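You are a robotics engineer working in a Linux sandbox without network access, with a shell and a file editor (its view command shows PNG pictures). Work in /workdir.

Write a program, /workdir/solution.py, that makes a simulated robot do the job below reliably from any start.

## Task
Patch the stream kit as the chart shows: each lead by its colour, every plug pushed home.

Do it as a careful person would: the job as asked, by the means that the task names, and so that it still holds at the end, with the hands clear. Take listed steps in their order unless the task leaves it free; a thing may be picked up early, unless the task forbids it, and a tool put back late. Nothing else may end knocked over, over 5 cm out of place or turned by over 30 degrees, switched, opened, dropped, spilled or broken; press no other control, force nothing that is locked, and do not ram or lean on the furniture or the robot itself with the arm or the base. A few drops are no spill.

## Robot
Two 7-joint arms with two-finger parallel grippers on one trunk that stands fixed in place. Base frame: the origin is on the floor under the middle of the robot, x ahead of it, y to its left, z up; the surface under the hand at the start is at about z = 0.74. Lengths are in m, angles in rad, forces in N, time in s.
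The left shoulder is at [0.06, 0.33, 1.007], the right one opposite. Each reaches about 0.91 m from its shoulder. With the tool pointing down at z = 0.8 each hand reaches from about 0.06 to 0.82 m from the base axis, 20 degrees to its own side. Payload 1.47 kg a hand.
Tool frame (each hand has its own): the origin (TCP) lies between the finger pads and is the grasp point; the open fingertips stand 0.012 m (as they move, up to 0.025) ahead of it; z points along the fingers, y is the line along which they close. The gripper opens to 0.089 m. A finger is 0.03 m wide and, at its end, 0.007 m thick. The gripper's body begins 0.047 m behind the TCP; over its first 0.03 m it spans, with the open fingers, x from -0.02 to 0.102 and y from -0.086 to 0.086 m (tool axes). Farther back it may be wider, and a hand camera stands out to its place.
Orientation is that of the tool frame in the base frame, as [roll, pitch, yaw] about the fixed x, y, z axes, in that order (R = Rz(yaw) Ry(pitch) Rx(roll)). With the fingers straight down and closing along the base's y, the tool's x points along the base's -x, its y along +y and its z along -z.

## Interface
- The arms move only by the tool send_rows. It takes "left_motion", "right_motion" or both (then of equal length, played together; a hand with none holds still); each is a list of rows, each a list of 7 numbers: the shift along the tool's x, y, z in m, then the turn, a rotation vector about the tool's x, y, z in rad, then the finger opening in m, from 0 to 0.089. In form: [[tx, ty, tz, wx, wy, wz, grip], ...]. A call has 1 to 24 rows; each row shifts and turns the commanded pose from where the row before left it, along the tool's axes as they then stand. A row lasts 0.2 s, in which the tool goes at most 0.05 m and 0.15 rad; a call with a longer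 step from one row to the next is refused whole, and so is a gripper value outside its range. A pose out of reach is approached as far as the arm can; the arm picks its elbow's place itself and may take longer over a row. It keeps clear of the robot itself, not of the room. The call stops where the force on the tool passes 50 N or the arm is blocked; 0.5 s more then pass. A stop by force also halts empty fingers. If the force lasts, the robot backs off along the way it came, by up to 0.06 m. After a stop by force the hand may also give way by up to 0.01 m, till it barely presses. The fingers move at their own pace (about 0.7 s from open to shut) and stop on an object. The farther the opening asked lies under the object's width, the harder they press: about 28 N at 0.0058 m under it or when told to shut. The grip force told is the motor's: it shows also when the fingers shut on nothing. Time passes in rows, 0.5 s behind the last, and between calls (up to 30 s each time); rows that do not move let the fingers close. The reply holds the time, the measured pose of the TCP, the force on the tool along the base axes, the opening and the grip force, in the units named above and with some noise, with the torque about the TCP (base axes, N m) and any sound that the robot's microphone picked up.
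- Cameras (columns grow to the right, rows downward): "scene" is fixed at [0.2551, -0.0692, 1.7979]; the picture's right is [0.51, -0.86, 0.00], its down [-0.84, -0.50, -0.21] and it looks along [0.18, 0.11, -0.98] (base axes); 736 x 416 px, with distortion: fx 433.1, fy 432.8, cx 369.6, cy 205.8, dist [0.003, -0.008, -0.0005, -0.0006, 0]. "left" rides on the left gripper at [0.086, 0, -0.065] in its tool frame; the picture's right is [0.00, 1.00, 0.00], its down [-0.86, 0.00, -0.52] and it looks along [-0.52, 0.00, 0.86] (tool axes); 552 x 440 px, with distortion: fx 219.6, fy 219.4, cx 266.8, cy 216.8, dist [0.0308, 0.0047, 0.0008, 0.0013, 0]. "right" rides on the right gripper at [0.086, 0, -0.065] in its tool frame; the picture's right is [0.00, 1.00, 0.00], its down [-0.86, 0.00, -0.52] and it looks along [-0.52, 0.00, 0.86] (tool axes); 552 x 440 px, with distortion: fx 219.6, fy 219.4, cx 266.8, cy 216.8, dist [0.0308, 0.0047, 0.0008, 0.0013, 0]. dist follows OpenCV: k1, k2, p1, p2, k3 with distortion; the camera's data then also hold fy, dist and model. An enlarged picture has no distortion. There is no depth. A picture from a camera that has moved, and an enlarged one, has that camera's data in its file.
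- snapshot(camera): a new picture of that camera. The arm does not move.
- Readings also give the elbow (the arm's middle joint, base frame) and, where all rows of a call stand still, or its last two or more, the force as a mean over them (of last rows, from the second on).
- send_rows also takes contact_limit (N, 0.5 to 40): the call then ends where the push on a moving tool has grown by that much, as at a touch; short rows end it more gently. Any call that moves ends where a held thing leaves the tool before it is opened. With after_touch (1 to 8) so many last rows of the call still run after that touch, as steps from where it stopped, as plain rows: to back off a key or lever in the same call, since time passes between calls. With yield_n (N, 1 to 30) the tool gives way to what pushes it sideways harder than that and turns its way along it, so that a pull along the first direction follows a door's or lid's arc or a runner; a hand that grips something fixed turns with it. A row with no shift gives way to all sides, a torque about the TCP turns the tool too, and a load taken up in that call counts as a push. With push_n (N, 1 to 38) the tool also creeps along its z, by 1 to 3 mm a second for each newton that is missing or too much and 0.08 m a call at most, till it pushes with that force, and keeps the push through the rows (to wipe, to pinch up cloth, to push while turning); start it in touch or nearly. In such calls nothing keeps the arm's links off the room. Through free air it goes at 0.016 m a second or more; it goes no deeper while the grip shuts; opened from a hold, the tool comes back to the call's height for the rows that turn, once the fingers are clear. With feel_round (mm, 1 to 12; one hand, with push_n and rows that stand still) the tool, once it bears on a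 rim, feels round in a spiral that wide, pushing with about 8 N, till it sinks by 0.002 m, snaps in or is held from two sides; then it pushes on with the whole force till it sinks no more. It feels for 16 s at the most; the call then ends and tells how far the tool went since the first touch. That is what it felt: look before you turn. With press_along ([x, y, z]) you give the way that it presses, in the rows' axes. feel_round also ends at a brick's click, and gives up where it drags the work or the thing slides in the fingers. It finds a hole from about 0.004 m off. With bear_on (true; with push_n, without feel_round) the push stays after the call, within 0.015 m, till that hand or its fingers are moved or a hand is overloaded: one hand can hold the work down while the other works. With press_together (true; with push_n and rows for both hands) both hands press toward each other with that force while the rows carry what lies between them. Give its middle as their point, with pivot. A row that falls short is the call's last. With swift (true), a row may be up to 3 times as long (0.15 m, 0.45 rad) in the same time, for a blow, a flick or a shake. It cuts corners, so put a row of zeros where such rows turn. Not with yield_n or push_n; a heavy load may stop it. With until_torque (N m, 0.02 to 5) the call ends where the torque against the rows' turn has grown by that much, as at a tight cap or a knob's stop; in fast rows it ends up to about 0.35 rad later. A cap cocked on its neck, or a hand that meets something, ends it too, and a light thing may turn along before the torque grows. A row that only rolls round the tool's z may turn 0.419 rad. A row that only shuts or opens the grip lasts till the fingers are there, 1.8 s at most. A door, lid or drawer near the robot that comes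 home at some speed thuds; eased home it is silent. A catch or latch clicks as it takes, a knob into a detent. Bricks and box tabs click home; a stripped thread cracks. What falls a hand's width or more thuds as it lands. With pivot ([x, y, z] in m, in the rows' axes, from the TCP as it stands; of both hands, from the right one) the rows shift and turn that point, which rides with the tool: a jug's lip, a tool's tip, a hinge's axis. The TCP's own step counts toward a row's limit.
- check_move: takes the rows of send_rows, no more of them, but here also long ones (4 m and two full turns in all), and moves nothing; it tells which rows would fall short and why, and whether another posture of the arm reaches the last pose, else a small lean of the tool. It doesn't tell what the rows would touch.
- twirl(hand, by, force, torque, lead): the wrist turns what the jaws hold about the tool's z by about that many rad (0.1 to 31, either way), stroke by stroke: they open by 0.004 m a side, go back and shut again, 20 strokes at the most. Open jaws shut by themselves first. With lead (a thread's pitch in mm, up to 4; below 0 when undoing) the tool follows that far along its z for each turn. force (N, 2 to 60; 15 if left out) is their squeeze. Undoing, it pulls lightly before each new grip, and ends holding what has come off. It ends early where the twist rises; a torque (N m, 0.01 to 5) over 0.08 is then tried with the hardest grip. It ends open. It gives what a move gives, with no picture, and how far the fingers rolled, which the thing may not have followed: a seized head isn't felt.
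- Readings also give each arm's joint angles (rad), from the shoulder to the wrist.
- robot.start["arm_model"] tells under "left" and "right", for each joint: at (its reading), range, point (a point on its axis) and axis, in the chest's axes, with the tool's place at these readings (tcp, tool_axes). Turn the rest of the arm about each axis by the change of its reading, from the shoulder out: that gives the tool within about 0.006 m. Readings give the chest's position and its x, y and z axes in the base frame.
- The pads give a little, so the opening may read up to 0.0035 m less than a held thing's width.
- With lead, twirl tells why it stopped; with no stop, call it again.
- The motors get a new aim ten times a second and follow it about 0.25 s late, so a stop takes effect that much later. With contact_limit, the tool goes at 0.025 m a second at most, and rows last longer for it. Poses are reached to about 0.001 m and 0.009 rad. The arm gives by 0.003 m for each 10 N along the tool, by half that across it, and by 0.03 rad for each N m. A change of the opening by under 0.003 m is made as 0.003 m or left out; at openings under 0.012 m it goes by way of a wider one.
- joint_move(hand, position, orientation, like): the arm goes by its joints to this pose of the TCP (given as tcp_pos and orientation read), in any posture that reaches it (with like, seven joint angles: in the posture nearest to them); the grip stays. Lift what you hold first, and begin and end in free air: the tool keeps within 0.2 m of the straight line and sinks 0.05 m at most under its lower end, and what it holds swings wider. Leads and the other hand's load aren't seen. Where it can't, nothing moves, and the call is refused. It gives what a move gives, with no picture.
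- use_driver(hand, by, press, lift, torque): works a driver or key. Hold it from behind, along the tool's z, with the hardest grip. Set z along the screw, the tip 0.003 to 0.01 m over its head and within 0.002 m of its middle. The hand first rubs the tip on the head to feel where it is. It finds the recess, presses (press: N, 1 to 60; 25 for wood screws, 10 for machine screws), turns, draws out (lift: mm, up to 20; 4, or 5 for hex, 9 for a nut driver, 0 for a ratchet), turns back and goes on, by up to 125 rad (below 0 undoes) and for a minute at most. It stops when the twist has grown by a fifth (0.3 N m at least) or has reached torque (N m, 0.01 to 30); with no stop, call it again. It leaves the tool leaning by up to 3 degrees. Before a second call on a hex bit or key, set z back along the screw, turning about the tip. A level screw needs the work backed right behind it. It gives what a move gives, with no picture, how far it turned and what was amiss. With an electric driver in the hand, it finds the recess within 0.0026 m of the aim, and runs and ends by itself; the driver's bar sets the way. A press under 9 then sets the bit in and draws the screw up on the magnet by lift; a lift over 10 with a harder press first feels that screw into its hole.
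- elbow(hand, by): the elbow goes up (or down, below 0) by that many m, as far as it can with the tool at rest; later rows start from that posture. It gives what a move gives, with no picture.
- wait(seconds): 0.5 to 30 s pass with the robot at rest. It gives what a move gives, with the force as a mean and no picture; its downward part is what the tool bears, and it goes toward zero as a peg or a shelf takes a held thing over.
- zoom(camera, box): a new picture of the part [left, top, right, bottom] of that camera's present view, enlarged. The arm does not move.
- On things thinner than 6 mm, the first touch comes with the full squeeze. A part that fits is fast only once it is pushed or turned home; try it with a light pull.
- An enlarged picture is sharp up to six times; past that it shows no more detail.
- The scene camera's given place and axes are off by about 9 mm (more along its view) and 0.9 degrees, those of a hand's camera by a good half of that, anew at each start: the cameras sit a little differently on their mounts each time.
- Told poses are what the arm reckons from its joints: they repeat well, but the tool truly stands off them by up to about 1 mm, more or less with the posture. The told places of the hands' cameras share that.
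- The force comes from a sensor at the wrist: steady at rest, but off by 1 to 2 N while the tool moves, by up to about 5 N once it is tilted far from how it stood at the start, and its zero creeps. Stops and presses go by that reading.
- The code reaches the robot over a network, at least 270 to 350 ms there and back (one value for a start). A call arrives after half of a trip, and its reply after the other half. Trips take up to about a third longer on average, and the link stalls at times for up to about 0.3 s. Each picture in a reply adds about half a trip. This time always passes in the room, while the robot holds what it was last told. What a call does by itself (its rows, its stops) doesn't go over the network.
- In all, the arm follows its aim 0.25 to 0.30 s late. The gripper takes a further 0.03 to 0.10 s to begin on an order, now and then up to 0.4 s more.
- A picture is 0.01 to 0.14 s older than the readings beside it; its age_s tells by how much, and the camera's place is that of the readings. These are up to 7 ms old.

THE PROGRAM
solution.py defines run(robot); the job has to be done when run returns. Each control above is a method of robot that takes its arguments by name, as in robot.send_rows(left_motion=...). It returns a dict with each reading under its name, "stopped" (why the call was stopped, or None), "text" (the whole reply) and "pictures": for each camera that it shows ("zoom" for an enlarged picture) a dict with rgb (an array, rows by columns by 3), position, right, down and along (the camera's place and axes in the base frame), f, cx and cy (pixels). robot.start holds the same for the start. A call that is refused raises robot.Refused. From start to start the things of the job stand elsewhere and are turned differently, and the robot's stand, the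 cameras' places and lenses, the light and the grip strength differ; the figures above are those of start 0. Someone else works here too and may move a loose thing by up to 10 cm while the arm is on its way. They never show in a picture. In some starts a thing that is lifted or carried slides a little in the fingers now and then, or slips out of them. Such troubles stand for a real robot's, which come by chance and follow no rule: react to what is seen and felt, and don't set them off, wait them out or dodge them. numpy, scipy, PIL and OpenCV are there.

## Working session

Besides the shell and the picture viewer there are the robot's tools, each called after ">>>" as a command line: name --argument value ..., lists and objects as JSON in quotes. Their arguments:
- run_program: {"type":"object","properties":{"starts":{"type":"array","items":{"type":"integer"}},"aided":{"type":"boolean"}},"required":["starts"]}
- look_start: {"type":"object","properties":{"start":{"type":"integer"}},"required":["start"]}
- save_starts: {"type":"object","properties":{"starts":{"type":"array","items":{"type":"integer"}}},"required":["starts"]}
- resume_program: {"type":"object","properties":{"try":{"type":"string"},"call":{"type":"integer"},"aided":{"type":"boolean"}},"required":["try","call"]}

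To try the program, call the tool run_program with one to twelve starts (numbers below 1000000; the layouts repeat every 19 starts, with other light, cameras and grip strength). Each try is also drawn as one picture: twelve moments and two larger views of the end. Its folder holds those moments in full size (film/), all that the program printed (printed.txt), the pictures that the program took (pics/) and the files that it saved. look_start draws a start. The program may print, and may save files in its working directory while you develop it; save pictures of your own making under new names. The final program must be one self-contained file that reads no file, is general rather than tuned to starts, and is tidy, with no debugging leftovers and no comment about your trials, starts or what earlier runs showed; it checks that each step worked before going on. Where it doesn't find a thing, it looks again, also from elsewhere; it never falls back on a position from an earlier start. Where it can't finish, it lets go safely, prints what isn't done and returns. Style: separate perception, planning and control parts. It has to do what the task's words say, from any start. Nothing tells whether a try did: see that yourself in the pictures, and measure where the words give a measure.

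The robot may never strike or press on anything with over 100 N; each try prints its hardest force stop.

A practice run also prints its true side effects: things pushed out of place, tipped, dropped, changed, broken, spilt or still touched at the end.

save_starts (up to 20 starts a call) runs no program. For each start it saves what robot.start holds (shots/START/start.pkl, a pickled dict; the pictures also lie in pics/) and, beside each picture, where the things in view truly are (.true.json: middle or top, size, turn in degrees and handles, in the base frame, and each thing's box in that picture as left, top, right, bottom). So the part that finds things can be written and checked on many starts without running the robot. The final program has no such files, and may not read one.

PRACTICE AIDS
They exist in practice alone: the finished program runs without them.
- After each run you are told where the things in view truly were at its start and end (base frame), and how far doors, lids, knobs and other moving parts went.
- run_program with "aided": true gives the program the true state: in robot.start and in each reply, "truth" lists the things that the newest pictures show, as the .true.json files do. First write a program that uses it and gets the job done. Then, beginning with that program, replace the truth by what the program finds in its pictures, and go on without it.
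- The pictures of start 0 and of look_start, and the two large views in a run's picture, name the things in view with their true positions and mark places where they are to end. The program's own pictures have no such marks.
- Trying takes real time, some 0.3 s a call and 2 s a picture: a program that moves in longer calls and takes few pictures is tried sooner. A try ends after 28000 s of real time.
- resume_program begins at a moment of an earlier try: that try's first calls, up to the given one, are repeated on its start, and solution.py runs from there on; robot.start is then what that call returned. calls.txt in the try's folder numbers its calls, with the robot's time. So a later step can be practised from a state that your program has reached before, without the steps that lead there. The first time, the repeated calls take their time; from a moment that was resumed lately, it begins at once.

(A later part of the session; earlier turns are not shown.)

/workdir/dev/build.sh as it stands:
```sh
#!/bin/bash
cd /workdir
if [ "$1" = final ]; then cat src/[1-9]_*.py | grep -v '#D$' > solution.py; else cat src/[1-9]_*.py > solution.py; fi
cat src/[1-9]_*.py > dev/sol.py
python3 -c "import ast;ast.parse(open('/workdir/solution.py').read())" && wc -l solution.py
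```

```bash
cd /workdir && sed -n 1,360p src/5_ctrl.py
```

```text
# ======================================================================================
# Control
# ======================================================================================

PICTURE = np.array([552, 440])
FINGER_ROW = 243  # the fingers reach up to this row of a hand camera's picture
TRAVEL_OPENING = 30 * MM
WIDEST_OPENING = 88 * MM
CLEAR_HEIGHT = 0.95
SEATED_GAP = 1.3 * MM  # the most that a picture shows under a plug that is home
LATCHED_GAP = 3.5 * MM  # the same from farther off, for one that was heard to snap in
PROBES = np.array([(0, 0), (3, 0), (-3, 0), (0, 1.6), (0, -1.6), (6, 0), (-6, 0)]) * [DEG, MM]  # swing, aside
CALIBRATION_SHOTS = [  # the camera's angles back and to the side, its distance, the hand's heading
    (0, 20, 0.27, 90), (35, 12, 0.23, 90), (-25, 12, 0.25, 90), (15, 15, 0.22, 130), (-10, 12, 0.24, 35),
    (10, 10, 0.22, 90), (0, 25, 0.30, 110), (30, 10, 0.22, 95), (-15, 20, 0.26, 100), (10, 15, 0.24, 90)]
CALIBRATION_AIMS = {
    "right": ["ENCODER IN", "SWITCHER PGM", "SWITCHER AUX", "SWITCHER VIEW", "SWITCHER PGM", "SCREEN IN",
              "SWITCHER PGM", "ENCODER NET", "SWITCHER AUX", "MODEM NET"],
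    "left": ["CROWD CAM OUT", "SWITCHER IN 2", "SWITCHER IN 1", "SWITCHER IN 3", "SWITCHER IN 2", "STAGE CAM OUT",
             "SWITCHER IN 3", "SWITCHER IN 2", "SWITCHER IN 1", "SWITCHER AUX"]}


class Setback(Exception):
    """A step did not work out; the job goes on from a fresh look."""


class Caught(Exception):
    """A hand cannot be moved away without force."""


class Arm:
    """One arm with its gripper and camera."""

    def __init__(self, robot, side, readings):
        self.robot, self.side, self.readings = robot, side, readings
        start = robot.start
        self.chain = Chain(start["arm_model"][side], Pose(np.array(start["chest position"]),
                                                          np.array(start["chest axes"]).T))
        picture = start["pictures"][side]
        camera = camera_pose(picture)
        self.mount = Pose(self.pose.local(camera.p), self.pose.R.T @ camera.R)
        self.f, self.centre = picture["f"], np.array([picture["cx"], picture["cy"]])
        self.correction = np.zeros(6)
        self.gains = white_balance(picture)
        self.opening = TRAVEL_OPENING
        self.snapped = False
        self.kit = None

    def _read(self, name):
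        return np.array(self.readings[f"{self.side}_{name}"])

    @property
    def pose(self):
        return Pose(self._read("tcp_pos"), Rotation.from_euler("xyz", self._read("orientation")).as_matrix())

    @property
    def joints(self):
        return self._read("joint angles")

    @property
    def force(self):
        return self._read("ft_force")

    @property
    def width(self):
        return float(self._read("width"))

    @property
    def holds_plug(self):
        return self.width > 2 * GRIP_RADIUS - 4 * MM

    def check_hold(self):
        if not self.holds_plug:
            raise Setback("the plug slipped out of the fingers")

    def _note(self, reply):
        self.readings.update(reply)
        self.snapped |= "snap" in reply["text"]
        return not reply["stopped"]

    def _rows(self, poses, step, angle):
        rows, last = [], self.pose
        for goal in poses:
            for pose in last.way_to(goal, step, angle):
                rows.append([*last.local(pose.p).tolist(), *turn_between(last.R, pose.R).tolist(), self.opening])
                last = pose
        return rows

    def move(self, *poses, opening=None, limit=None, step=0.035):
        """Go through the poses in straight lines. False if the move was stopped."""
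        if opening is not None:
            self.opening = float(opening)
        rows = self._rows(poses, step, 0.12) + [[0.0] * 6 + [self.opening]]
        options = {"contact_limit": limit} if limit else {}
        return all(self._note(self.robot.send_rows(**{f"{self.side}_motion": rows[i:i + 24]}, **options))
                   for i in range(0, len(rows), 24))

    def draw(self, *poses, limit):
        """Go through the poses gently. A load that comes off also stops a move, so each leg gets a second try."""
        return all(self.move(pose, limit=limit) or self.move(pose, limit=limit) for pose in poses)

    def shift(self, by, **options):
        return self.move(self.pose.shifted(by), **options)

    def grip(self, opening):
        self.opening = float(opening)
        self._note(self.robot.send_rows(**{f"{self.side}_motion": [[0.0] * 6 + [self.opening]] * 2}))

    def press(self, force, rest, turns=((0, 0, 0),) * 6, **options):
        """Push straight down with this force, easing off what pushes sideways, and rock by these turns."""
        R = self.pose.R
        rows = [[0.0] * 3 + (np.array(by, float) @ R).tolist() + [self.opening] for by in turns]
        rows[0][:3] = (0.35 * MM * (self.force - rest) * [1, 1, 0] @ R).tolist()
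        return self._note(self.robot.send_rows(**{f"{self.side}_motion": rows}, push_n=force,
                                               press_along=(-UP @ R).tolist(), **options))

    def reaches(self, *poses):
        try:
            reply = self.robot.check_move(**{f"{self.side}_motion": self._rows(poses, 0.3, 0.9)})
        except self.robot.Refused:
            return False
        return "fall short" not in reply["text"]

    def swing_to(self, pose, posture):
        """Go by the joints. False if the robot finds no way."""
        try:
            return self._note(self.robot.joint_move(
                hand=self.side, position=pose.p.tolist(), like=posture.tolist(),
                orientation=Rotation.from_matrix(pose.R).as_euler("xyz").tolist()))
        except self.robot.Refused:
            return False

    def look(self, target=None, width=305, above_fingers=True):
        """A picture that is this many of the camera's pixels wide, as nearly centred on the target as can be."""
        size = PICTURE * width / PICTURE[0]
        centre = PICTURE / 2
        if target is not None:
            local = corrected(self.mount, self.correction).local(self.pose.local(target))
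            centre = self.centre + self.f * local[:2] / max(local[2], 0.01)
        limit = np.maximum([PICTURE[0], FINGER_ROW if above_fingers else PICTURE[1]], size)
        corner = np.clip(centre - size / 2, 0, limit - size)
        box = [int(v) for v in (*corner, *(corner + size))]
        picture = self.robot.zoom(camera=self.side, box=box)["pictures"]["zoom"]
        view = View(picture, self.correction, self.gains)
        view.n = picture['n']  #D
        return view


class Patcher:
    """The job, step by step."""

    def __init__(self, robot):
        readings = dict(robot.start)
        self.arms = {side: Arm(robot, side, readings) for side in ("right", "left")}
        self.colour_for = {name: colour for colour, names in PATCH_CHART.items() for name in names}
        self.order = sorted(self.colour_for, key=SOCKET_Y.get)
        self.filled = {}  # the plug that stands in each socket, as last seen
        self.snapped = set()
        self.home = set()
        self.first_ends = {}
        self.noses = {}  # for a keyed socket, whether its plug last lay with its wide side level
        self.last_seen = {}
        self.tried = []
        self.used_places = {name: [] for name in self.order}
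        self.active = None
        self.collisions = 0

    # ---- Getting about ----

    def bench(self, arm):
        return Bench(arm.kit, self.filled)

    def park(self, arm):
        outward = np.sign(arm.chain.shoulder[1])
        self.travel(arm, Pose(np.array([0.32, 0.56 * outward, 1.08]), tool_axes(90 * DEG, 0)))

    def use(self, side):
        """The arm of this side, with the other one out of its way."""
        if self.active not in (None, side):
            self.park(self.arms[self.active])
        self.active = side
        return self.arms[side]

    def swing_is_clear(self, arm, posture):
        if arm.kit is None:
            return np.abs(posture - arm.joints).max() < 1.0
        p, R, _, _ = arm.chain.forward(np.linspace(arm.joints, posture, 12))
        bench = self.bench(arm)
        return (p[:, 2].min() > min(p[0, 2], p[-1, 2]) - 0.02
                and all(bench.clearance(Pose(*pose), arm.opening) > 15 * MM for pose in zip(p[1:-1], R[1:-1])))

    def lift(self, arm):
        """Lift the empty hand. Where a cord holds it back, give way and twist the cord off."""
        for twist in (0.9, -1.8, 1.8, -0.9, 0):
            free, height = arm.force, CLEAR_HEIGHT - arm.pose.p[2]
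            if height < 0.02 or arm.draw(*self.bench(arm).way_up(arm.pose, arm.opening, height), limit=5):
                return
            pull = unit(arm.force - free - 0.5 * UP)
            say('   HOOKED', arm.force - free)  #D
            note('hooked', view=arm.look(None, 552, above_fingers=False))  #D
            for pose in (Pose(arm.pose.p + share * pull, turn(twist * UP) @ arm.pose.R) for share in (0.06, 0.03, 0)):
                if self.bench(arm).clearance(pose, 60 * MM) > 5 * MM and fingertip_height(pose) > arm.kit.table + 0.02:
                    arm.move(pose, opening=60 * MM, limit=8)
                    break
        raise Caught(f"a cord is caught on the {arm.side} hand")

    def rise(self, arm):
        """Lift the empty hand clear of the cords. One that comes up on a finger is lowered again and tipped off."""
        low = arm.pose
        for roll in (0.5, 0.9, 0.9, None):
            self.lift(arm)
            if arm.opening > TRAVEL_OPENING:
                arm.grip(TRAVEL_OPENING)
            view = arm.look(width=PICTURE[0], above_fingers=False)
            finger = draped_finger(view, arm.pose, arm.width)
            note('drape', view=view, hand=arm.pose, width=arm.width, finger=finger)  #D
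            if not finger or roll is None:
                return
            say('   DRAPED', finger)  #D
            for height in (0.05, 0.08, 0.12):
                tipped = Pose(low.p + height * UP, low.R @ turn([-finger * roll, 0, 0]))
                if self.bench(arm).clearance(tipped, WIDEST_OPENING) > 5 * MM and arm.reaches(tipped):
                    arm.move(Pose(tipped.p, low.R), limit=5)
                    arm.move(tipped, opening=WIDEST_OPENING, limit=5)
                    break

    def swing(self, arm, pose, posture):
        """Go by the joints; a hand that is held back on the way returns, and is not sent again."""
        before, joints = arm.pose, arm.joints
        if arm.swing_to(pose, posture):
            return True
        if np.abs(arm.joints - joints).max() > 0.01:
            arm.swing_to(before, joints)
            self.collisions += 1
            if self.collisions > 2:
                raise Caught(f"the {arm.side} arm is held back again and again")
        return False

    def travel(self, arm, pose, posture=None):
        """Bring the empty hand through free air to the pose."""
        def aloft(low):
            return Pose(np.array([min(low.p[0], 0.38), low.p[1], max(low.p[2], 1.04)]), low.R)

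        for goal in [posture] if posture is not None else arm.chain.postures(pose, arm.joints)[:3]:
            if not self.swing_is_clear(arm, goal):
                say('   detour')  #D
                arm.move(aloft(arm.pose))
                self.swing(arm, aloft(pose), goal)
            if self.swing(arm, pose, goal):
                return True
        return False

    def look_from(self, arm, target, back, side, distance, heading=90, width=305):
        """Go to a viewpoint (angles in degrees) and take a picture of the target; None if out of reach."""
        for further in (0, 0.04, 0.08, 0.14):
            pose = viewpoint(target, back * DEG, side * DEG, distance + further, heading * DEG, arm.mount)
            if arm.kit is None or self.bench(arm).clearance(pose, arm.opening) > 0.025:
                return arm.look(target, width) if self.travel(arm, pose) else None
        return None

    # ---- Finding the kit ----

    def find_kit(self, arm):
        """A first, rough place of the kit: by the blue encoder, confirmed by the sockets beside it."""
        top = TABLE_HEIGHT + DEVICE_HEIGHT
        for x, y in ((0.52, -0.18), (0.52, -0.36), (0.52, 0.02), (0.42, -0.18), (0.62, -0.18), (0.52, 0.2)):
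            view = self.look_from(arm, np.array([x, y, top]), 0, 14, 0.37)
            for guess in encoder_guesses(view, top) if view else ():
                close = self.look_from(arm, guess + [0, 0.04, 0], 0, 22, 0.28, width=190)
                spot = close and find_socket(close, "ENCODER IN", guess, 30 * MM)
                if spot is not None:
                    kit = Kit(spot, np.eye(3))
                    if any(find_socket(close, name, kit.socket(name), 14 * MM) is not None
                           for name in ("ENCODER NET", "SWITCHER VIEW")):
                        return kit
        raise Setback("the kit was not found")

    def calibrate(self, arm, kit):
        """Fix the camera's mounting and the kit's place together, from sockets seen from several sides.

        It begins with a socket that stands alone, and so cannot be taken for its neighbour.
        """
        arm.kit, sightings, aims = kit, [], CALIBRATION_AIMS[arm.side]
        for aim, shot in zip(aims, CALIBRATION_SHOTS):
            names, reach = (SOCKET_Y, 12 * MM) if sightings else (aims[:1], 35 * MM)
            view = self.look_from(arm, arm.kit.socket(aim if sightings else aims[0]), *shot, width=170)
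            spots = [(name, find_socket(view, name, arm.kit.socket(name), reach)) for name in names if view]
            sightings += [(view, name, spot) for name, spot in spots if spot is not None]
            if sightings:
                arm.kit, arm.correction = adjust(sightings, kit)
        if len({id(view) for view, _, _ in sightings}) < 4:
            raise Setback(f"the {arm.side} camera saw too few sockets")
        say('CAL', arm.side, arm.kit.p, arm.kit.yaw, arm.correction / MM, len(sightings))  #D
        note('cal', side=arm.side, kit=arm.kit, correction=arm.correction, sightings=sightings, start=kit)  #D

    def prepare(self):
        right, left = self.arms["right"], self.arms["left"]
        for arm in (left, right):
            arm.grip(TRAVEL_OPENING)
        self.park(left)
        self.calibrate(right, self.find_kit(self.use("right")))
        self.calibrate(self.use("left"), right.kit)

    # ---- Finding a plug ----

    def looker(self, place):
        """The arm that looks at this place; the one at work keeps on while it can."""
        return self.use("left" if place[1] > {"right": 0.17, "left": -0.12}[self.active] else "right")

    def survey(self, place):
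        arm = self.looker(place)
        place = np.array([place[0], place[1], arm.kit.table + 0.01])
        views = (self.look_from(arm, place, back, side, 0.33, width=270)
                 for back, side in ((14, -8), (0, 22), (-20, -8), (-2, -28), (-4, 8), (26, 8)))
        survey = Survey(list(islice(filter(None, views), 3)), arm.kit, self.filled)
        for plug, name in product(list(survey.plugs), self.order):
            if self.colour_for[name] == plug.colour and from_posts(arm.kit, [name], plug.middle) < 14 * MM:
                self.inspect(name)
                if name in self.filled:
                    survey.plugs.remove(plug)
        for colour in {plug.colour for plug in survey.plugs}:
            self.last_seen[colour] = [np.mean([plug.middle for plug in survey.plugs if plug.colour == colour], 0)]
        say('SURVEY', place, [(p.colour, p.middle.round(3).tolist(), round(azimuth_of(p.axis) / DEG), round(np.arcsin(p.axis[2]) / DEG), round(float(p.score), 2)) for p in survey.plugs])  #D
        note('survey', survey=survey, kit=arm.kit, place=place, filled=set(self.filled), side=arm.side)  #D
        return survey

    def likely_places(self, colour):
        """Where single pictures along the table hint at a plug of this colour, and after that all along it."""
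        kit = self.arms["right"].kit
        middle = np.mean([kit.socket(name) for name in PATCH_CHART[colour]], 0) + [-0.13, 0.08, -DEVICE_HEIGHT]
        stations = [middle + [0, dy, 0] for dy in (0, 0.24, -0.24, 0.48, -0.48) if abs(middle[1] + dy) < 0.7]
        remembered = self.last_seen.get(colour, [])
        for i, station in enumerate(remembered + stations):
            arm = self.looker(station)
            view = self.look_from(arm, station, 0, 0, 0.36)
            spots = thick_spots(view, colour, arm.kit, self.filled) if view else []
            note('spots', view=view, colour=colour, spots=spots, kit=arm.kit)  #D
            for spot in spots:
                yield np.mean([other for other in spots if np.linalg.norm(other - spot) < 0.1], 0)
            if i < len(remembered):
                yield station
        yield from stations

    def search(self, colour):
        """Surveys that show a loose plug of this colour, with those plugs."""
        visited = []
        for place in self.likely_places(colour):
            if all(np.linalg.norm(place - other) > 0.06 for other in visited):
                visited.append(place)
                survey = self.survey(place - [0, 0.025, 0])
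                plugs = [plug for plug in survey.plugs if plug.colour == colour]
                if plugs:
                    yield survey, plugs

    # ---- Taking a plug and laying it down ----

    def descend(self, arm, grasp):
        """From above: see that the plug still lies there, bring the fingers down and close them on it."""
        arm.move(grasp.entry.shifted(35 * MM * UP), opening=grasp.opening, limit=8)
        if not grasp.slack:
```

```bash
cd /workdir && sed -n 361,700p src/5_ctrl.py
```

```text
            view = arm.look(grasp.plug.middle, 170, above_fingers=False)
            plug = fit_plug([view], arm.kit, grasp.plug, 4 * MM, 0.01 * MM, 0.12)
            say('   relook', round(plug.score, 2), 'moved', (plug.middle - grasp.plug.middle) / MM, round((azimuth_of(plug.axis) - azimuth_of(grasp.plug.axis)) / DEG, 1))  #D
            note('relook', view=view, plug=plug, grasp=grasp, kit=arm.kit)  #D
            if plug.score < 0.6 * grasp.plug.score or np.linalg.norm(plug.middle - grasp.plug.middle) > 12 * MM:
                raise Setback("the plug no longer lies where it was seen")
            grasp = grasp.following(plug)
        arm.move(grasp.entry.shifted(17 * MM * UP), limit=8)
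        if not arm.move(grasp.entry, limit=4):
            if arm.pose.p[2] - grasp.entry.p[2] > 3 * MM:
                raise Setback("a finger landed on something")
            grasp = replace(grasp, shut=grasp.shut.shifted((arm.pose.p[2] + 0.7 * MM - grasp.shut.p[2]) * UP))
        arm.move(grasp.shut, opening=0)
        if abs(arm.width - grasp.width) > 2 * MM:
            arm.grip(0)
        if not -3.5 * MM < arm.width - grasp.width < (7 if grasp.plug.shape.keyed else 3.5) * MM:
            raise Setback("the fingers did not close on the plug")
        return replace(grasp, shut=arm.pose)

    def take(self, arm, grasp):
        """Close the fingers as planned; gives the grasp as it was made."""
        self.tried.append(grasp.spot)
        try:
            return self.descend(arm, grasp)
        except Setback:
            self.let_go(arm, grasp.opening)
            raise

    def let_go(self, arm, opening):
        arm.grip(opening)
        self.rise(arm)

    def lay(self, arm, grasp, place):
        """Lay what the hand holds down at the place or, if it is held up on the way, where it came from."""
        *way, down = laying_way(arm.pose, grasp, place, self.bench(arm))
        if not arm.draw(*way, limit=6):
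            say('   lay stopped')  #D
            place, down = grasp.plug, grasp.shut
            arm.draw(down.shifted((arm.pose.p[2] - down.p[2]) * UP), limit=6)
        arm.draw(down, limit=4)
        note('laid', view=arm.look(place.middle, 300, above_fingers=False), grasp=grasp, place=place)  #D
        wide = (55 * MM, 40 * MM) if grasp.slack else ()  # a freed cord springs about
        roomy = (opening for opening in wide if self.bench(arm).clearance(arm.pose, opening) > 4 * MM)
        self.let_go(arm, next(roomy, arm.width + 13 * MM))
        self.last_seen[place.colour] = [place.middle]
        return place

    def put_aside(self, arm, grasp):
        """Lay a plug that did not go in down again, in front of where the hand is now."""
        arm.grip(0)
        if not arm.holds_plug:
            self.let_go(arm, TRAVEL_OPENING)
            return grasp.plug
        x, y, _ = arm.kit.local(arm.pose.p)
        places = [lying_at(grasp.plug.colour, arm.kit, -0.12, y + dy, 90 * DEG) for dy in (0, 0.06, -0.06) if x > -0.05]
        handy = (place for place in places if arm.reaches(*laying_way(arm.pose, grasp, place, self.bench(arm))))
        return self.lay(arm, grasp, next(handy, grasp.plug))

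    # ---- Plugging in ----

    def shot(self, arm, held):
        """A picture of the plug in the fingers, with the hand's pose."""
        arm.check_hold()
        view = arm.look(arm.pose.place(held.at(22 * MM)), 175, above_fingers=False)
        note('held', stage='', view=view, held=held, hand=arm.pose, kit=arm.kit)  #D
        return view, arm.pose

    def see_held(self, shots, guess):
        """The plug as it lies in the fingers now, and whether a keyed nose is wide."""
        held, wide = measure_held(shots, guess)
        say('   held', round(held.score, 2), wide, 'dtip', ((held.tip - guess.tip) / MM).round(1), 'dang', round(np.degrees(np.arcsin(held.axis[0]) - np.arcsin(guess.axis[0])), 1))  #D
        if held.score < 0.35 or held.axis @ guess.axis < np.cos(22 * DEG):
            raise Setback("the plug lies askew in the fingers")
        return held, wide

    def nose_wide(self, name):
        """As last seen; else as is usual, for a lead's loose end rolls over when the other one goes in."""
        return self.noses.get(name, any(other in self.filled for other in PATCH_CHART[self.colour_for[name]]))

    def carry(self, arm, held, name):
        """Bring the held plug, turned upright, to just before its socket; gives the hand's heading there."""
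        options = []
        for cost, heading, way in routes(arm.pose, held, name, self.bench(arm), self.nose_wide(name)):
            room = arm.chain.follow(along(way, 0.1, 0.45), arm.joints[None])
            options.append((cost + min(strain(room)[0], 3), heading, way))
        for cost, heading, way in sorted(options, key=lambda option: option[0]):
            if arm.reaches(*way[1:]):
                say('   carry', round(heading / DEG), round(cost, 2))  #D
                if not arm.move(*way[1:-1], limit=9):
                    raise Setback("the plug was held up on its way")
                return heading
        raise Setback("the arm cannot bring the plug to its socket like this")

    def sight(self, arm, guess, heading, name):
        """Bring the plug over its socket; gives the plug in the fingers and the socket, as seen on the way."""
        socket = arm.kit.socket(name)
        shots, views = [self.shot(arm, guess)], [arm.look(socket, 100, above_fingers=False)]
        arm.draw(*(upright(guess, heading, socket + height * UP) for height in (22 * MM, 12 * MM)), limit=7)
        shots.append(self.shot(arm, guess))
        held, _ = self.see_held(shots, guess)
        socket = pinpoint(views + [shots[-1][0]], name, socket)
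        say('   socket off', (socket - arm.kit.socket(name)) / MM)  #D
        return held, socket

    def touch(self, arm, held, heading, spot, rest):
        """Set the tip down lightly at this spot on the devices' top; gives how far below the spot it gets."""
        def depth():
            return spot[2] - arm.pose.place(held.tip)[2]

        arm.draw(upright(held, heading, spot + 5 * MM * UP), limit=6)
        arm.move(upright(held, heading, spot - 7 * MM * UP), limit=4, step=3 * MM)
        if depth() < 6 * MM:
            arm.press(5, rest)
        say('   tip', ((arm.pose.place(held.tip) - spot) / MM).round(1), (arm.force - rest).round(1))  #D
        arm.check_hold()
        if depth() < -8 * MM or np.linalg.norm((arm.pose.place(held.tip) - spot)[:2]) > 5 * MM:
            raise Setback("something is in the way at the socket")
        return depth()

    def enter(self, arm, held, heading, socket, rest):
        """Feel for the socket's mouth with the tip; gives the plug in the fingers as it went in, or None.

        A keyed nose sinks only a little, so the top is touched first. That also tells how far from the
        camera the tip is. A plug that misses has most likely swung in the fingers, and one that sinks
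        after several misses may only have folded over.
        """
        if held.shape.keyed:
            sunk = self.touch(arm, held, heading, socket - 15 * MM * arm.kit.R[:, 0], rest)
            ray = unit(held.tip - arm.mount.p)
            if abs(sunk) < 3.5 * MM:
                held = replace(held, rear=held.rear - sunk * ray / (ray @ held.axis))
            arm.shift(6 * MM * UP)
        for misses, (swing, aside) in enumerate(PROBES):
            trial = held.pivoted(np.array([0, swing, 0]), PINCH)
            spot = socket + aside * level(heading + 90 * DEG)
            if self.touch(arm, trial, heading, spot, rest) > (2.2 if held.shape.keyed else 5) * MM:
                say('   entered', round(swing / DEG), aside)  #D
                if misses > 2:
                    self.see_held([self.shot(arm, trial)], trial)
                return trial
            arm.shift(6 * MM * UP)
        return None

    def press_home(self, arm, name, rest, most, lowest):
        """Push ever harder, and at last rock the plug, until it snaps in; seat it, and take the load off again.

        A hand that gets below the lowest height has slid along the plug.
        """
        def rocking(angle):
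            pivot = arm.pose.local(arm.kit.socket(name) - 5 * MM * UP)
            return {"turns": rocking_turns(angle), "pivot": pivot.tolist()}

        def pushes():
            for force in range(13, most + 1, 5):
                for _ in range(8):
                    before = arm.pose.p[2]
                    yield force, {}
                    if before - arm.pose.p[2] < 1.2 * MM:
                        break
                if force >= 28:
                    yield force - 5, rocking(2 * DEG)
            yield most, rocking(4 * DEG)

        arm.snapped = False
        for force, options in pushes():
            going = arm.press(force, rest, **options)
            say('   push', force, len(options), arm.force - rest, round((arm.pose.p[2] - lowest) / MM, 1), arm.snapped)  #D
            if not going or arm.snapped or arm.pose.p[2] < lowest:
                break
        if arm.snapped:
            self.snapped.add(name)
            arm.press(max(force, 20), rest)
            say('   push after', arm.force - rest, round((arm.pose.p[2] - lowest) / MM, 1))  #D
        for _ in range(2):
            arm.press(2, rest)

    def push_in(self, arm, held, heading, socket, name, rest):
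        """Push the entered plug home. False if that failed and the plug has been lifted again."""
        home = upright(held, heading, socket - home_depth(held.shape) * UP).p[2]
        self.press_home(arm, name, rest, 33, home - 4 * MM)
        note('athome', socket=socket, name=name, snapped=arm.snapped)  #D
        if arm.snapped or -2 * MM < arm.pose.p[2] - home < 6 * MM:
            return True
        return not arm.draw(upright(held, heading, socket + 12 * MM * UP), limit=8)

    def plug_in(self, arm, grasp, name):
        """Bring the grasped plug to the socket and push it in."""
        arm.draw(*self.bench(arm).way_up(arm.pose, grasp.width, 0.06), limit=8)
        if arm.width > 2 * GRIP_RADIUS + 1.5 * MM:
            raise Setback("the plug lies askew in the fingers, or something is caught with it")
        guess = grasp.held
        held, self.noses[name] = self.see_held([self.shot(arm, guess)], guess)
        if np.linalg.norm(held.tip - guess.tip) > 5 * MM:
            guess = held.centred()
        heading = self.carry(arm, guess, name)
        for _ in range(2):
            held, socket = self.sight(arm, guess, heading, name)
            rest = arm.force
            held = self.enter(arm, held, heading, socket, rest)
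            if held is not None and self.push_in(arm, held, heading, socket, name, rest):
                return
            arm.draw(upright(guess, heading, socket + arm.kit.R @ BEFORE_SOCKET), limit=7)
        raise Setback("the plug did not go into the socket")

    def withdraw(self, arm, name):
        """Leave the plug in the socket, and see how it stands."""
        arm.grip(RELEASE_OPENING)
        arm.move(backed_off(arm.pose), limit=8)
        self.judge(arm, name, arm.look(arm.kit.socket(name) + 20 * MM * UP, 140, above_fingers=False))
        arm.shift(0.05 * UP + 0.02 * level(azimuth_of(arm.pose.R[:, 0])), limit=6)
        self.rise(arm)

    def judge(self, arm, name, view):
        """Note what the picture shows of this socket's plug."""
        plug = standing_plug(view, arm.kit.socket(name), self.colour_for[name])
        note('judge', view=view, kit=arm.kit, name=name, plug=plug)  #D
        self.filled.pop(name, None)
        self.home.discard(name)
        if plug is not None:
            self.filled[name] = plug
            say('   JUDGE', name, round(plug.score, 2), round(gap_under(plug, arm.kit) / MM, 1))  #D
            if gap_under(plug, arm.kit) < (LATCHED_GAP if name in self.snapped else SEATED_GAP):
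                self.home.add(name)
            else:
                self.snapped.discard(name)

    def carry_out(self, arm, plan, name):
        """Take the plug and put it into the socket, or lay it down; gives it where it then lies, if it does."""
        grasp = self.take(arm, plan.grasp)
        if plan.place is not None:
            self.used_places[name].append(plan.place)
            return self.lay(arm, grasp, plan.place)
        try:
            self.plug_in(arm, grasp, name)
        except Setback as setback:
            print(f"{name}: {setback}")
            say('SETBACK', setback)  #D
            at_socket = np.linalg.norm(arm.pose.p - arm.kit.socket(name)) < 0.12
            laid = self.put_aside(arm, grasp)
            if at_socket:
                self.inspect(name)
            return laid
        self.withdraw(arm, name)
        if name in self.home and gap_under(self.filled[name], arm.kit) > SEATED_GAP:
            self.home.discard(name)  # it has latched short of its seat
        return None

    def serve(self, name):
        """Find a plug of the right colour and carry out the best plan for it that an arm accepts."""
        colour = self.colour_for[name]
        chains = {side: arm.chain for side, arm in self.arms.items()}
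        for survey, plugs in islice(self.search(colour), 2):
            if name in self.filled:
                return
            first = first_end(plugs, self.first_ends.get(colour))
            postures = {side: arm.joints for side, arm in self.arms.items()}
            planner = Planner(survey, Bench(survey.kit, self.filled), name, chains, postures, self.used_places[name])
            for plan in planner.plans(plugs, first, self.nose_wide(name), self.tried)[:8]:
                say('PLAN', plan.side, 'lay' if plan.place else 'plug', 'first' if first is plan.plug else 'only' if first is None else 'OUTER', plan.plug.middle, 'width', plan.grasp.width, 'slack', plan.grasp.slack, 'open', round(plan.grasp.opening, 3), 'angle', round(np.degrees(np.arcsin(plan.grasp.held.axis[0]))), 'cost', round(plan.grasp.cost, 2), round(plan.cost, 2), plan.posture.round(2), plan.place and plan.place.middle)  #D
                arm, entry = self.use(plan.side), plan.grasp.entry
                if self.travel(arm, entry.shifted(APPROACH), plan.posture) and arm.reaches(entry, *plan.way):
                    laid = self.carry_out(arm, plan, name)
                    if first is not None:
                        self.first_ends[colour] = (laid if laid and plan.plug is first else first).middle
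                    return
        if name not in self.filled:
            raise Setback("no plug could be taken")

    def finish(self, name):
        """Push a plug that stands in its socket home, with the fingertips on its rear shoulder."""
        plug = self.filled[name]
        bench = Bench(self.arms[self.active].kit, set(self.filled) - {name})
        for side in sorted(self.arms, key=lambda side: abs(self.arms[side].chain.shoulder[1] - plug.rear[1])):
            for pose in cap_poses(plug, bench):
                arm, beside = self.use(side), pose.shifted(-10 * MM * UP)
                if self.travel(arm, backed_off(beside).shifted(0.1 * UP)) and arm.reaches(backed_off(beside), beside):
                    arm.move(backed_off(beside), opening=CAP_OPENING, limit=8)
                    arm.move(beside, pose.shifted(3 * MM * UP), limit=8)
                    arm.grip(9.5 * MM)
                    self.press_home(arm, name, arm.force, 23 if name in self.snapped else 38, pose.p[2] - 0.04)
                    return self.withdraw(arm, name)
        raise Setback("the plug could not be reached")

    def inspect(self, name):
        """Look at a socket from the front, and from other sides where that shows no plug that is home."""
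        socket = self.arms[self.active].kit.socket(name)
        arm = self.looker(socket)
        for back, side in ((0, 38), (30, 25), (-28, 28)):
            view = self.look_from(arm, socket + 15 * MM * UP, back, side, 0.29, width=120)
            if view is not None:
                self.judge(arm, name, view)
            if name in self.home:
                return

    def complete(self, name):
        """Work at one socket till its plug is home; give up for now when the same thing goes wrong thrice."""
        setbacks = []
        for _ in range(8):
            if name in self.home or any(setbacks.count(reason) > 2 for reason in setbacks):
                return
            say('=====', name)  #D
            try:
                self.finish(name) if name in self.filled else self.serve(name)
            except Setback as setback:
                setbacks.append(str(setback))
                print(f"{name}: {setback}")
                say('SETBACK', setback)  #D

    def patch(self):
        self.prepare()
        for _ in range(3):
            for name in self.order:
                self.complete(name)
            for name in reversed(self.order):
                self.inspect(name)
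            if len(self.home) == len(self.order):
                return

    def stand_back(self):
        """Leave the hand that was at work empty and clear of the kit, as far as that goes without force."""
        arm = self.arms[self.active or "right"]
        try:
            if arm.kit is not None:
                self.let_go(arm, max(TRAVEL_OPENING, arm.opening))
            self.park(arm)
        except Caught as trouble:
            print(f"The hand stays where it is: {trouble}.")


def run(robot):
    robot = Proxy(robot)  #D
    patcher = Patcher(robot)
    try:
        patcher.patch()
    except (Setback, Caught, robot.Refused) as trouble:
        print(f"Stopped: {trouble}.")
    patcher.stand_back()
    missing = [name for name in patcher.order if name not in patcher.home]
    print(f"Not done: no plug is home in {', '.join(missing)}." if missing else "All ten plugs are home.")
```

```bash
cd /workdir && sed -n 168,228p src/4_plan.py
```

```text
        self.cords = np.concatenate([own, self.foreign])

    def cords_near(self, point, reach):
        return self.cords[np.linalg.norm(self.cords - point, axis=1) < reach]

    def plug_gap(self, pose, boxes):
        return (hand_distance(pose, boxes, self.balls) - self.radii).min(initial=1.0)

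    def cord_count(self, pose, boxes, cords):
        return np.sum(np.clip((CORD_RADIUS + 0.7 * MM - hand_distance(pose, boxes, cords)) / (2 * MM), 0, 1))

    def finger_cost(self, entry, opening, shut, width):
        """For what the fingers land on, and what they sweep up as they close."""
        fingers, closed = hand_boxes(opening)[:2], hand_boxes(width + 3 * MM)[:1]
        way, cords = [entry.shifted(lift * MM * UP) for lift in (0, 6, 14, 25)], self.cords_near(shut.p, 0.06)
        gap = min(self.plug_gap(pose, fingers) for pose in way)
        landed = max(self.cord_count(pose, fingers, cords) for pose in way)
        swept = self.cord_count(shut, closed, cords)
        return (2 * tightness(min(gap, self.plug_gap(shut, closed) + 3 * MM) + 2 * MM, 6 * MM)
                + 3 * np.tanh(landed / 4) + 1.5 * np.tanh(swept / 4))

    def body_cost(self, pose, opening):
        """For the cords that the rest of the hand presses down on its way, or that could hook round a finger."""
        body, cords = hand_boxes(opening)[2:], self.cords_near(pose.p, 0.25)
        if self.plug_gap(pose, body) < 0:
            return np.inf
        way = [pose.shifted(lift * MM * UP) for lift in (0, 15, 35, 60)]
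        throat = np.array([(-13, 13, 0, opening / MM / 2 + 4, -50, 2)]) * MM
        return (sum(0.4 * np.tanh(self.cord_count(passed, body, cords) / 8) for passed in way)
                + 5 * np.tanh(max(self.cord_count(passed, throat, self.foreign) for passed in way) / 15))


@dataclass(frozen=True)
class Grasp:
    """The open fingers come down at entry, and close on something this wide while the hand moves over to shut.

    Where they close on the cord, slack is the cord's length from there to the plug, which is taken as straight.
    """
    plug: Plug
    shut: Pose
    width: float = 2 * GRIP_RADIUS
    slack: float = 0.0
    entry: Pose = None
    opening: float = None
    cost: float = 0.0

    @property
    def held(self):
        """The plug in the tool frame, once the fingers have centred it."""
        return self.plug.seen_from(self.shut).centred()

    @property
    def spot(self):
        return self.shut.place(FINGER_HEEL * [0, 0, 1])

    def following(self, plug):
        """The same grasp on the plug where it lies now."""
        swing = turn((azimuth_of(plug.axis) - azimuth_of(self.plug.axis)) * UP)
        old, new = self.plug.at(PINCH), plug.at(PINCH) * [1, 1, 0] + self.plug.at(PINCH) * UP
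        entry, shut = (Pose(new + swing @ (pose.p - old), swing @ pose.R) for pose in (self.entry, self.shut))
        return replace(self, plug=plug, entry=entry, shut=shut)
```

```bash
cd /workdir && dev/build.sh final && awk 'length>120' solution.py | head; grep -n "#D\|say(\|note(\|dbg\|Proxy" solution.py | grep -v "_note(" ; python3 -m pyflakes solution.py 2>&1 | head; python3 -m pycodestyle --max-line-length=120 solution.py 2>&1 | head; python3 - <<'E'
import ast,re
src=open('solution.py').read()
t=ast.parse(src)
names=set()
for n in ast.walk(t):
    if isinstance(n,(ast.FunctionDef,ast.ClassDef)): names.add(n.name)
for n in t.body:
    if isinstance(n,ast.Assign):
        for x in ast.walk(n.targets[0]):
            if isinstance(x,ast.Name): names.add(x.id)
    if isinstance(n,(ast.Import,ast.ImportFrom)):
        for a in n.names: names.add(a.asname or a.name)
for n in sorted(names):
    c=len(re.findall(r'\b'+re.escape(n)+r'\b',src))
    if c<2: print('unused',n)
# blank lines before top-level defs
L=src.split('\n')
for i,l in enumerate(L):
    if (l.startswith('def ') or l.startswith('class ') or l.startswith('@')) and not L[i-1].startswith('@'):
        k=0
        while L[i-1-k]=='':k+=1
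        if k!=2: print(i+1,k,l, '|', L[i-1-k][:30])
    if l.startswith('# ==') and not L[i-1].startswith('#') or l.startswith('# ----'):
        k=0
        while L[i-1-k]=='':k+=1
        print('hdr',i+1,k,L[i+1][:40] if l.startswith('# ==') else l)
E
```

```text
1895 solution.py
python3.13: No module named pyflakes
python3.13: No module named pycodestyle
hdr 17 1 # The job, and the shapes of the kit, th
hdr 99 2 # Geometry
103 1 def unit(v): | # ============================
hdr 222 2 # Perception
226 1 def camera_pose(picture): | # ============================
hdr 317 2 # ---- The kit ----
hdr 416 2 # ---- Leads ----
418 1 def in_work_zone(kit, points): | # ---- Leads ----
hdr 619 2 # ---- The plug in the fingers ----
hdr 730 1 # Planning
hdr 1228 2 # Control
```

```bash
cd /workdir && echo "" >> src/3_hold.py && dev/build.sh final && sed -n 724,734p solution.py && cp solution.py dev/final_040.py && cp -r src src_v6 && python3 -c "print([s%19 for s in range(300,312)])"; ls runs | tail -3
```

```text
1896 solution.py
    finger = np.array([*product(range(-12, 13, 3), [g + 3.5], range(-11, 18, 2)),
                       *product(range(-6, 7, 3), [g + 8], range(-30, 8, 2))]) * MM
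    leads = sum(view.mask(colour) for colour in COLOURS)
    covered = {side: pick_up(leads, view.project(hand.place(finger * [1, side, 1]))[0]).mean() for side in (-1, 1)}
    return max(covered, key=covered.get) if max(covered.values()) > 0.08 else 0


# ======================================================================================
# Planning
# ======================================================================================

[15, 16, 17, 18, 0, 1, 2, 3, 4, 5, 6, 7]
039_start125
039_start126
039_start219
```

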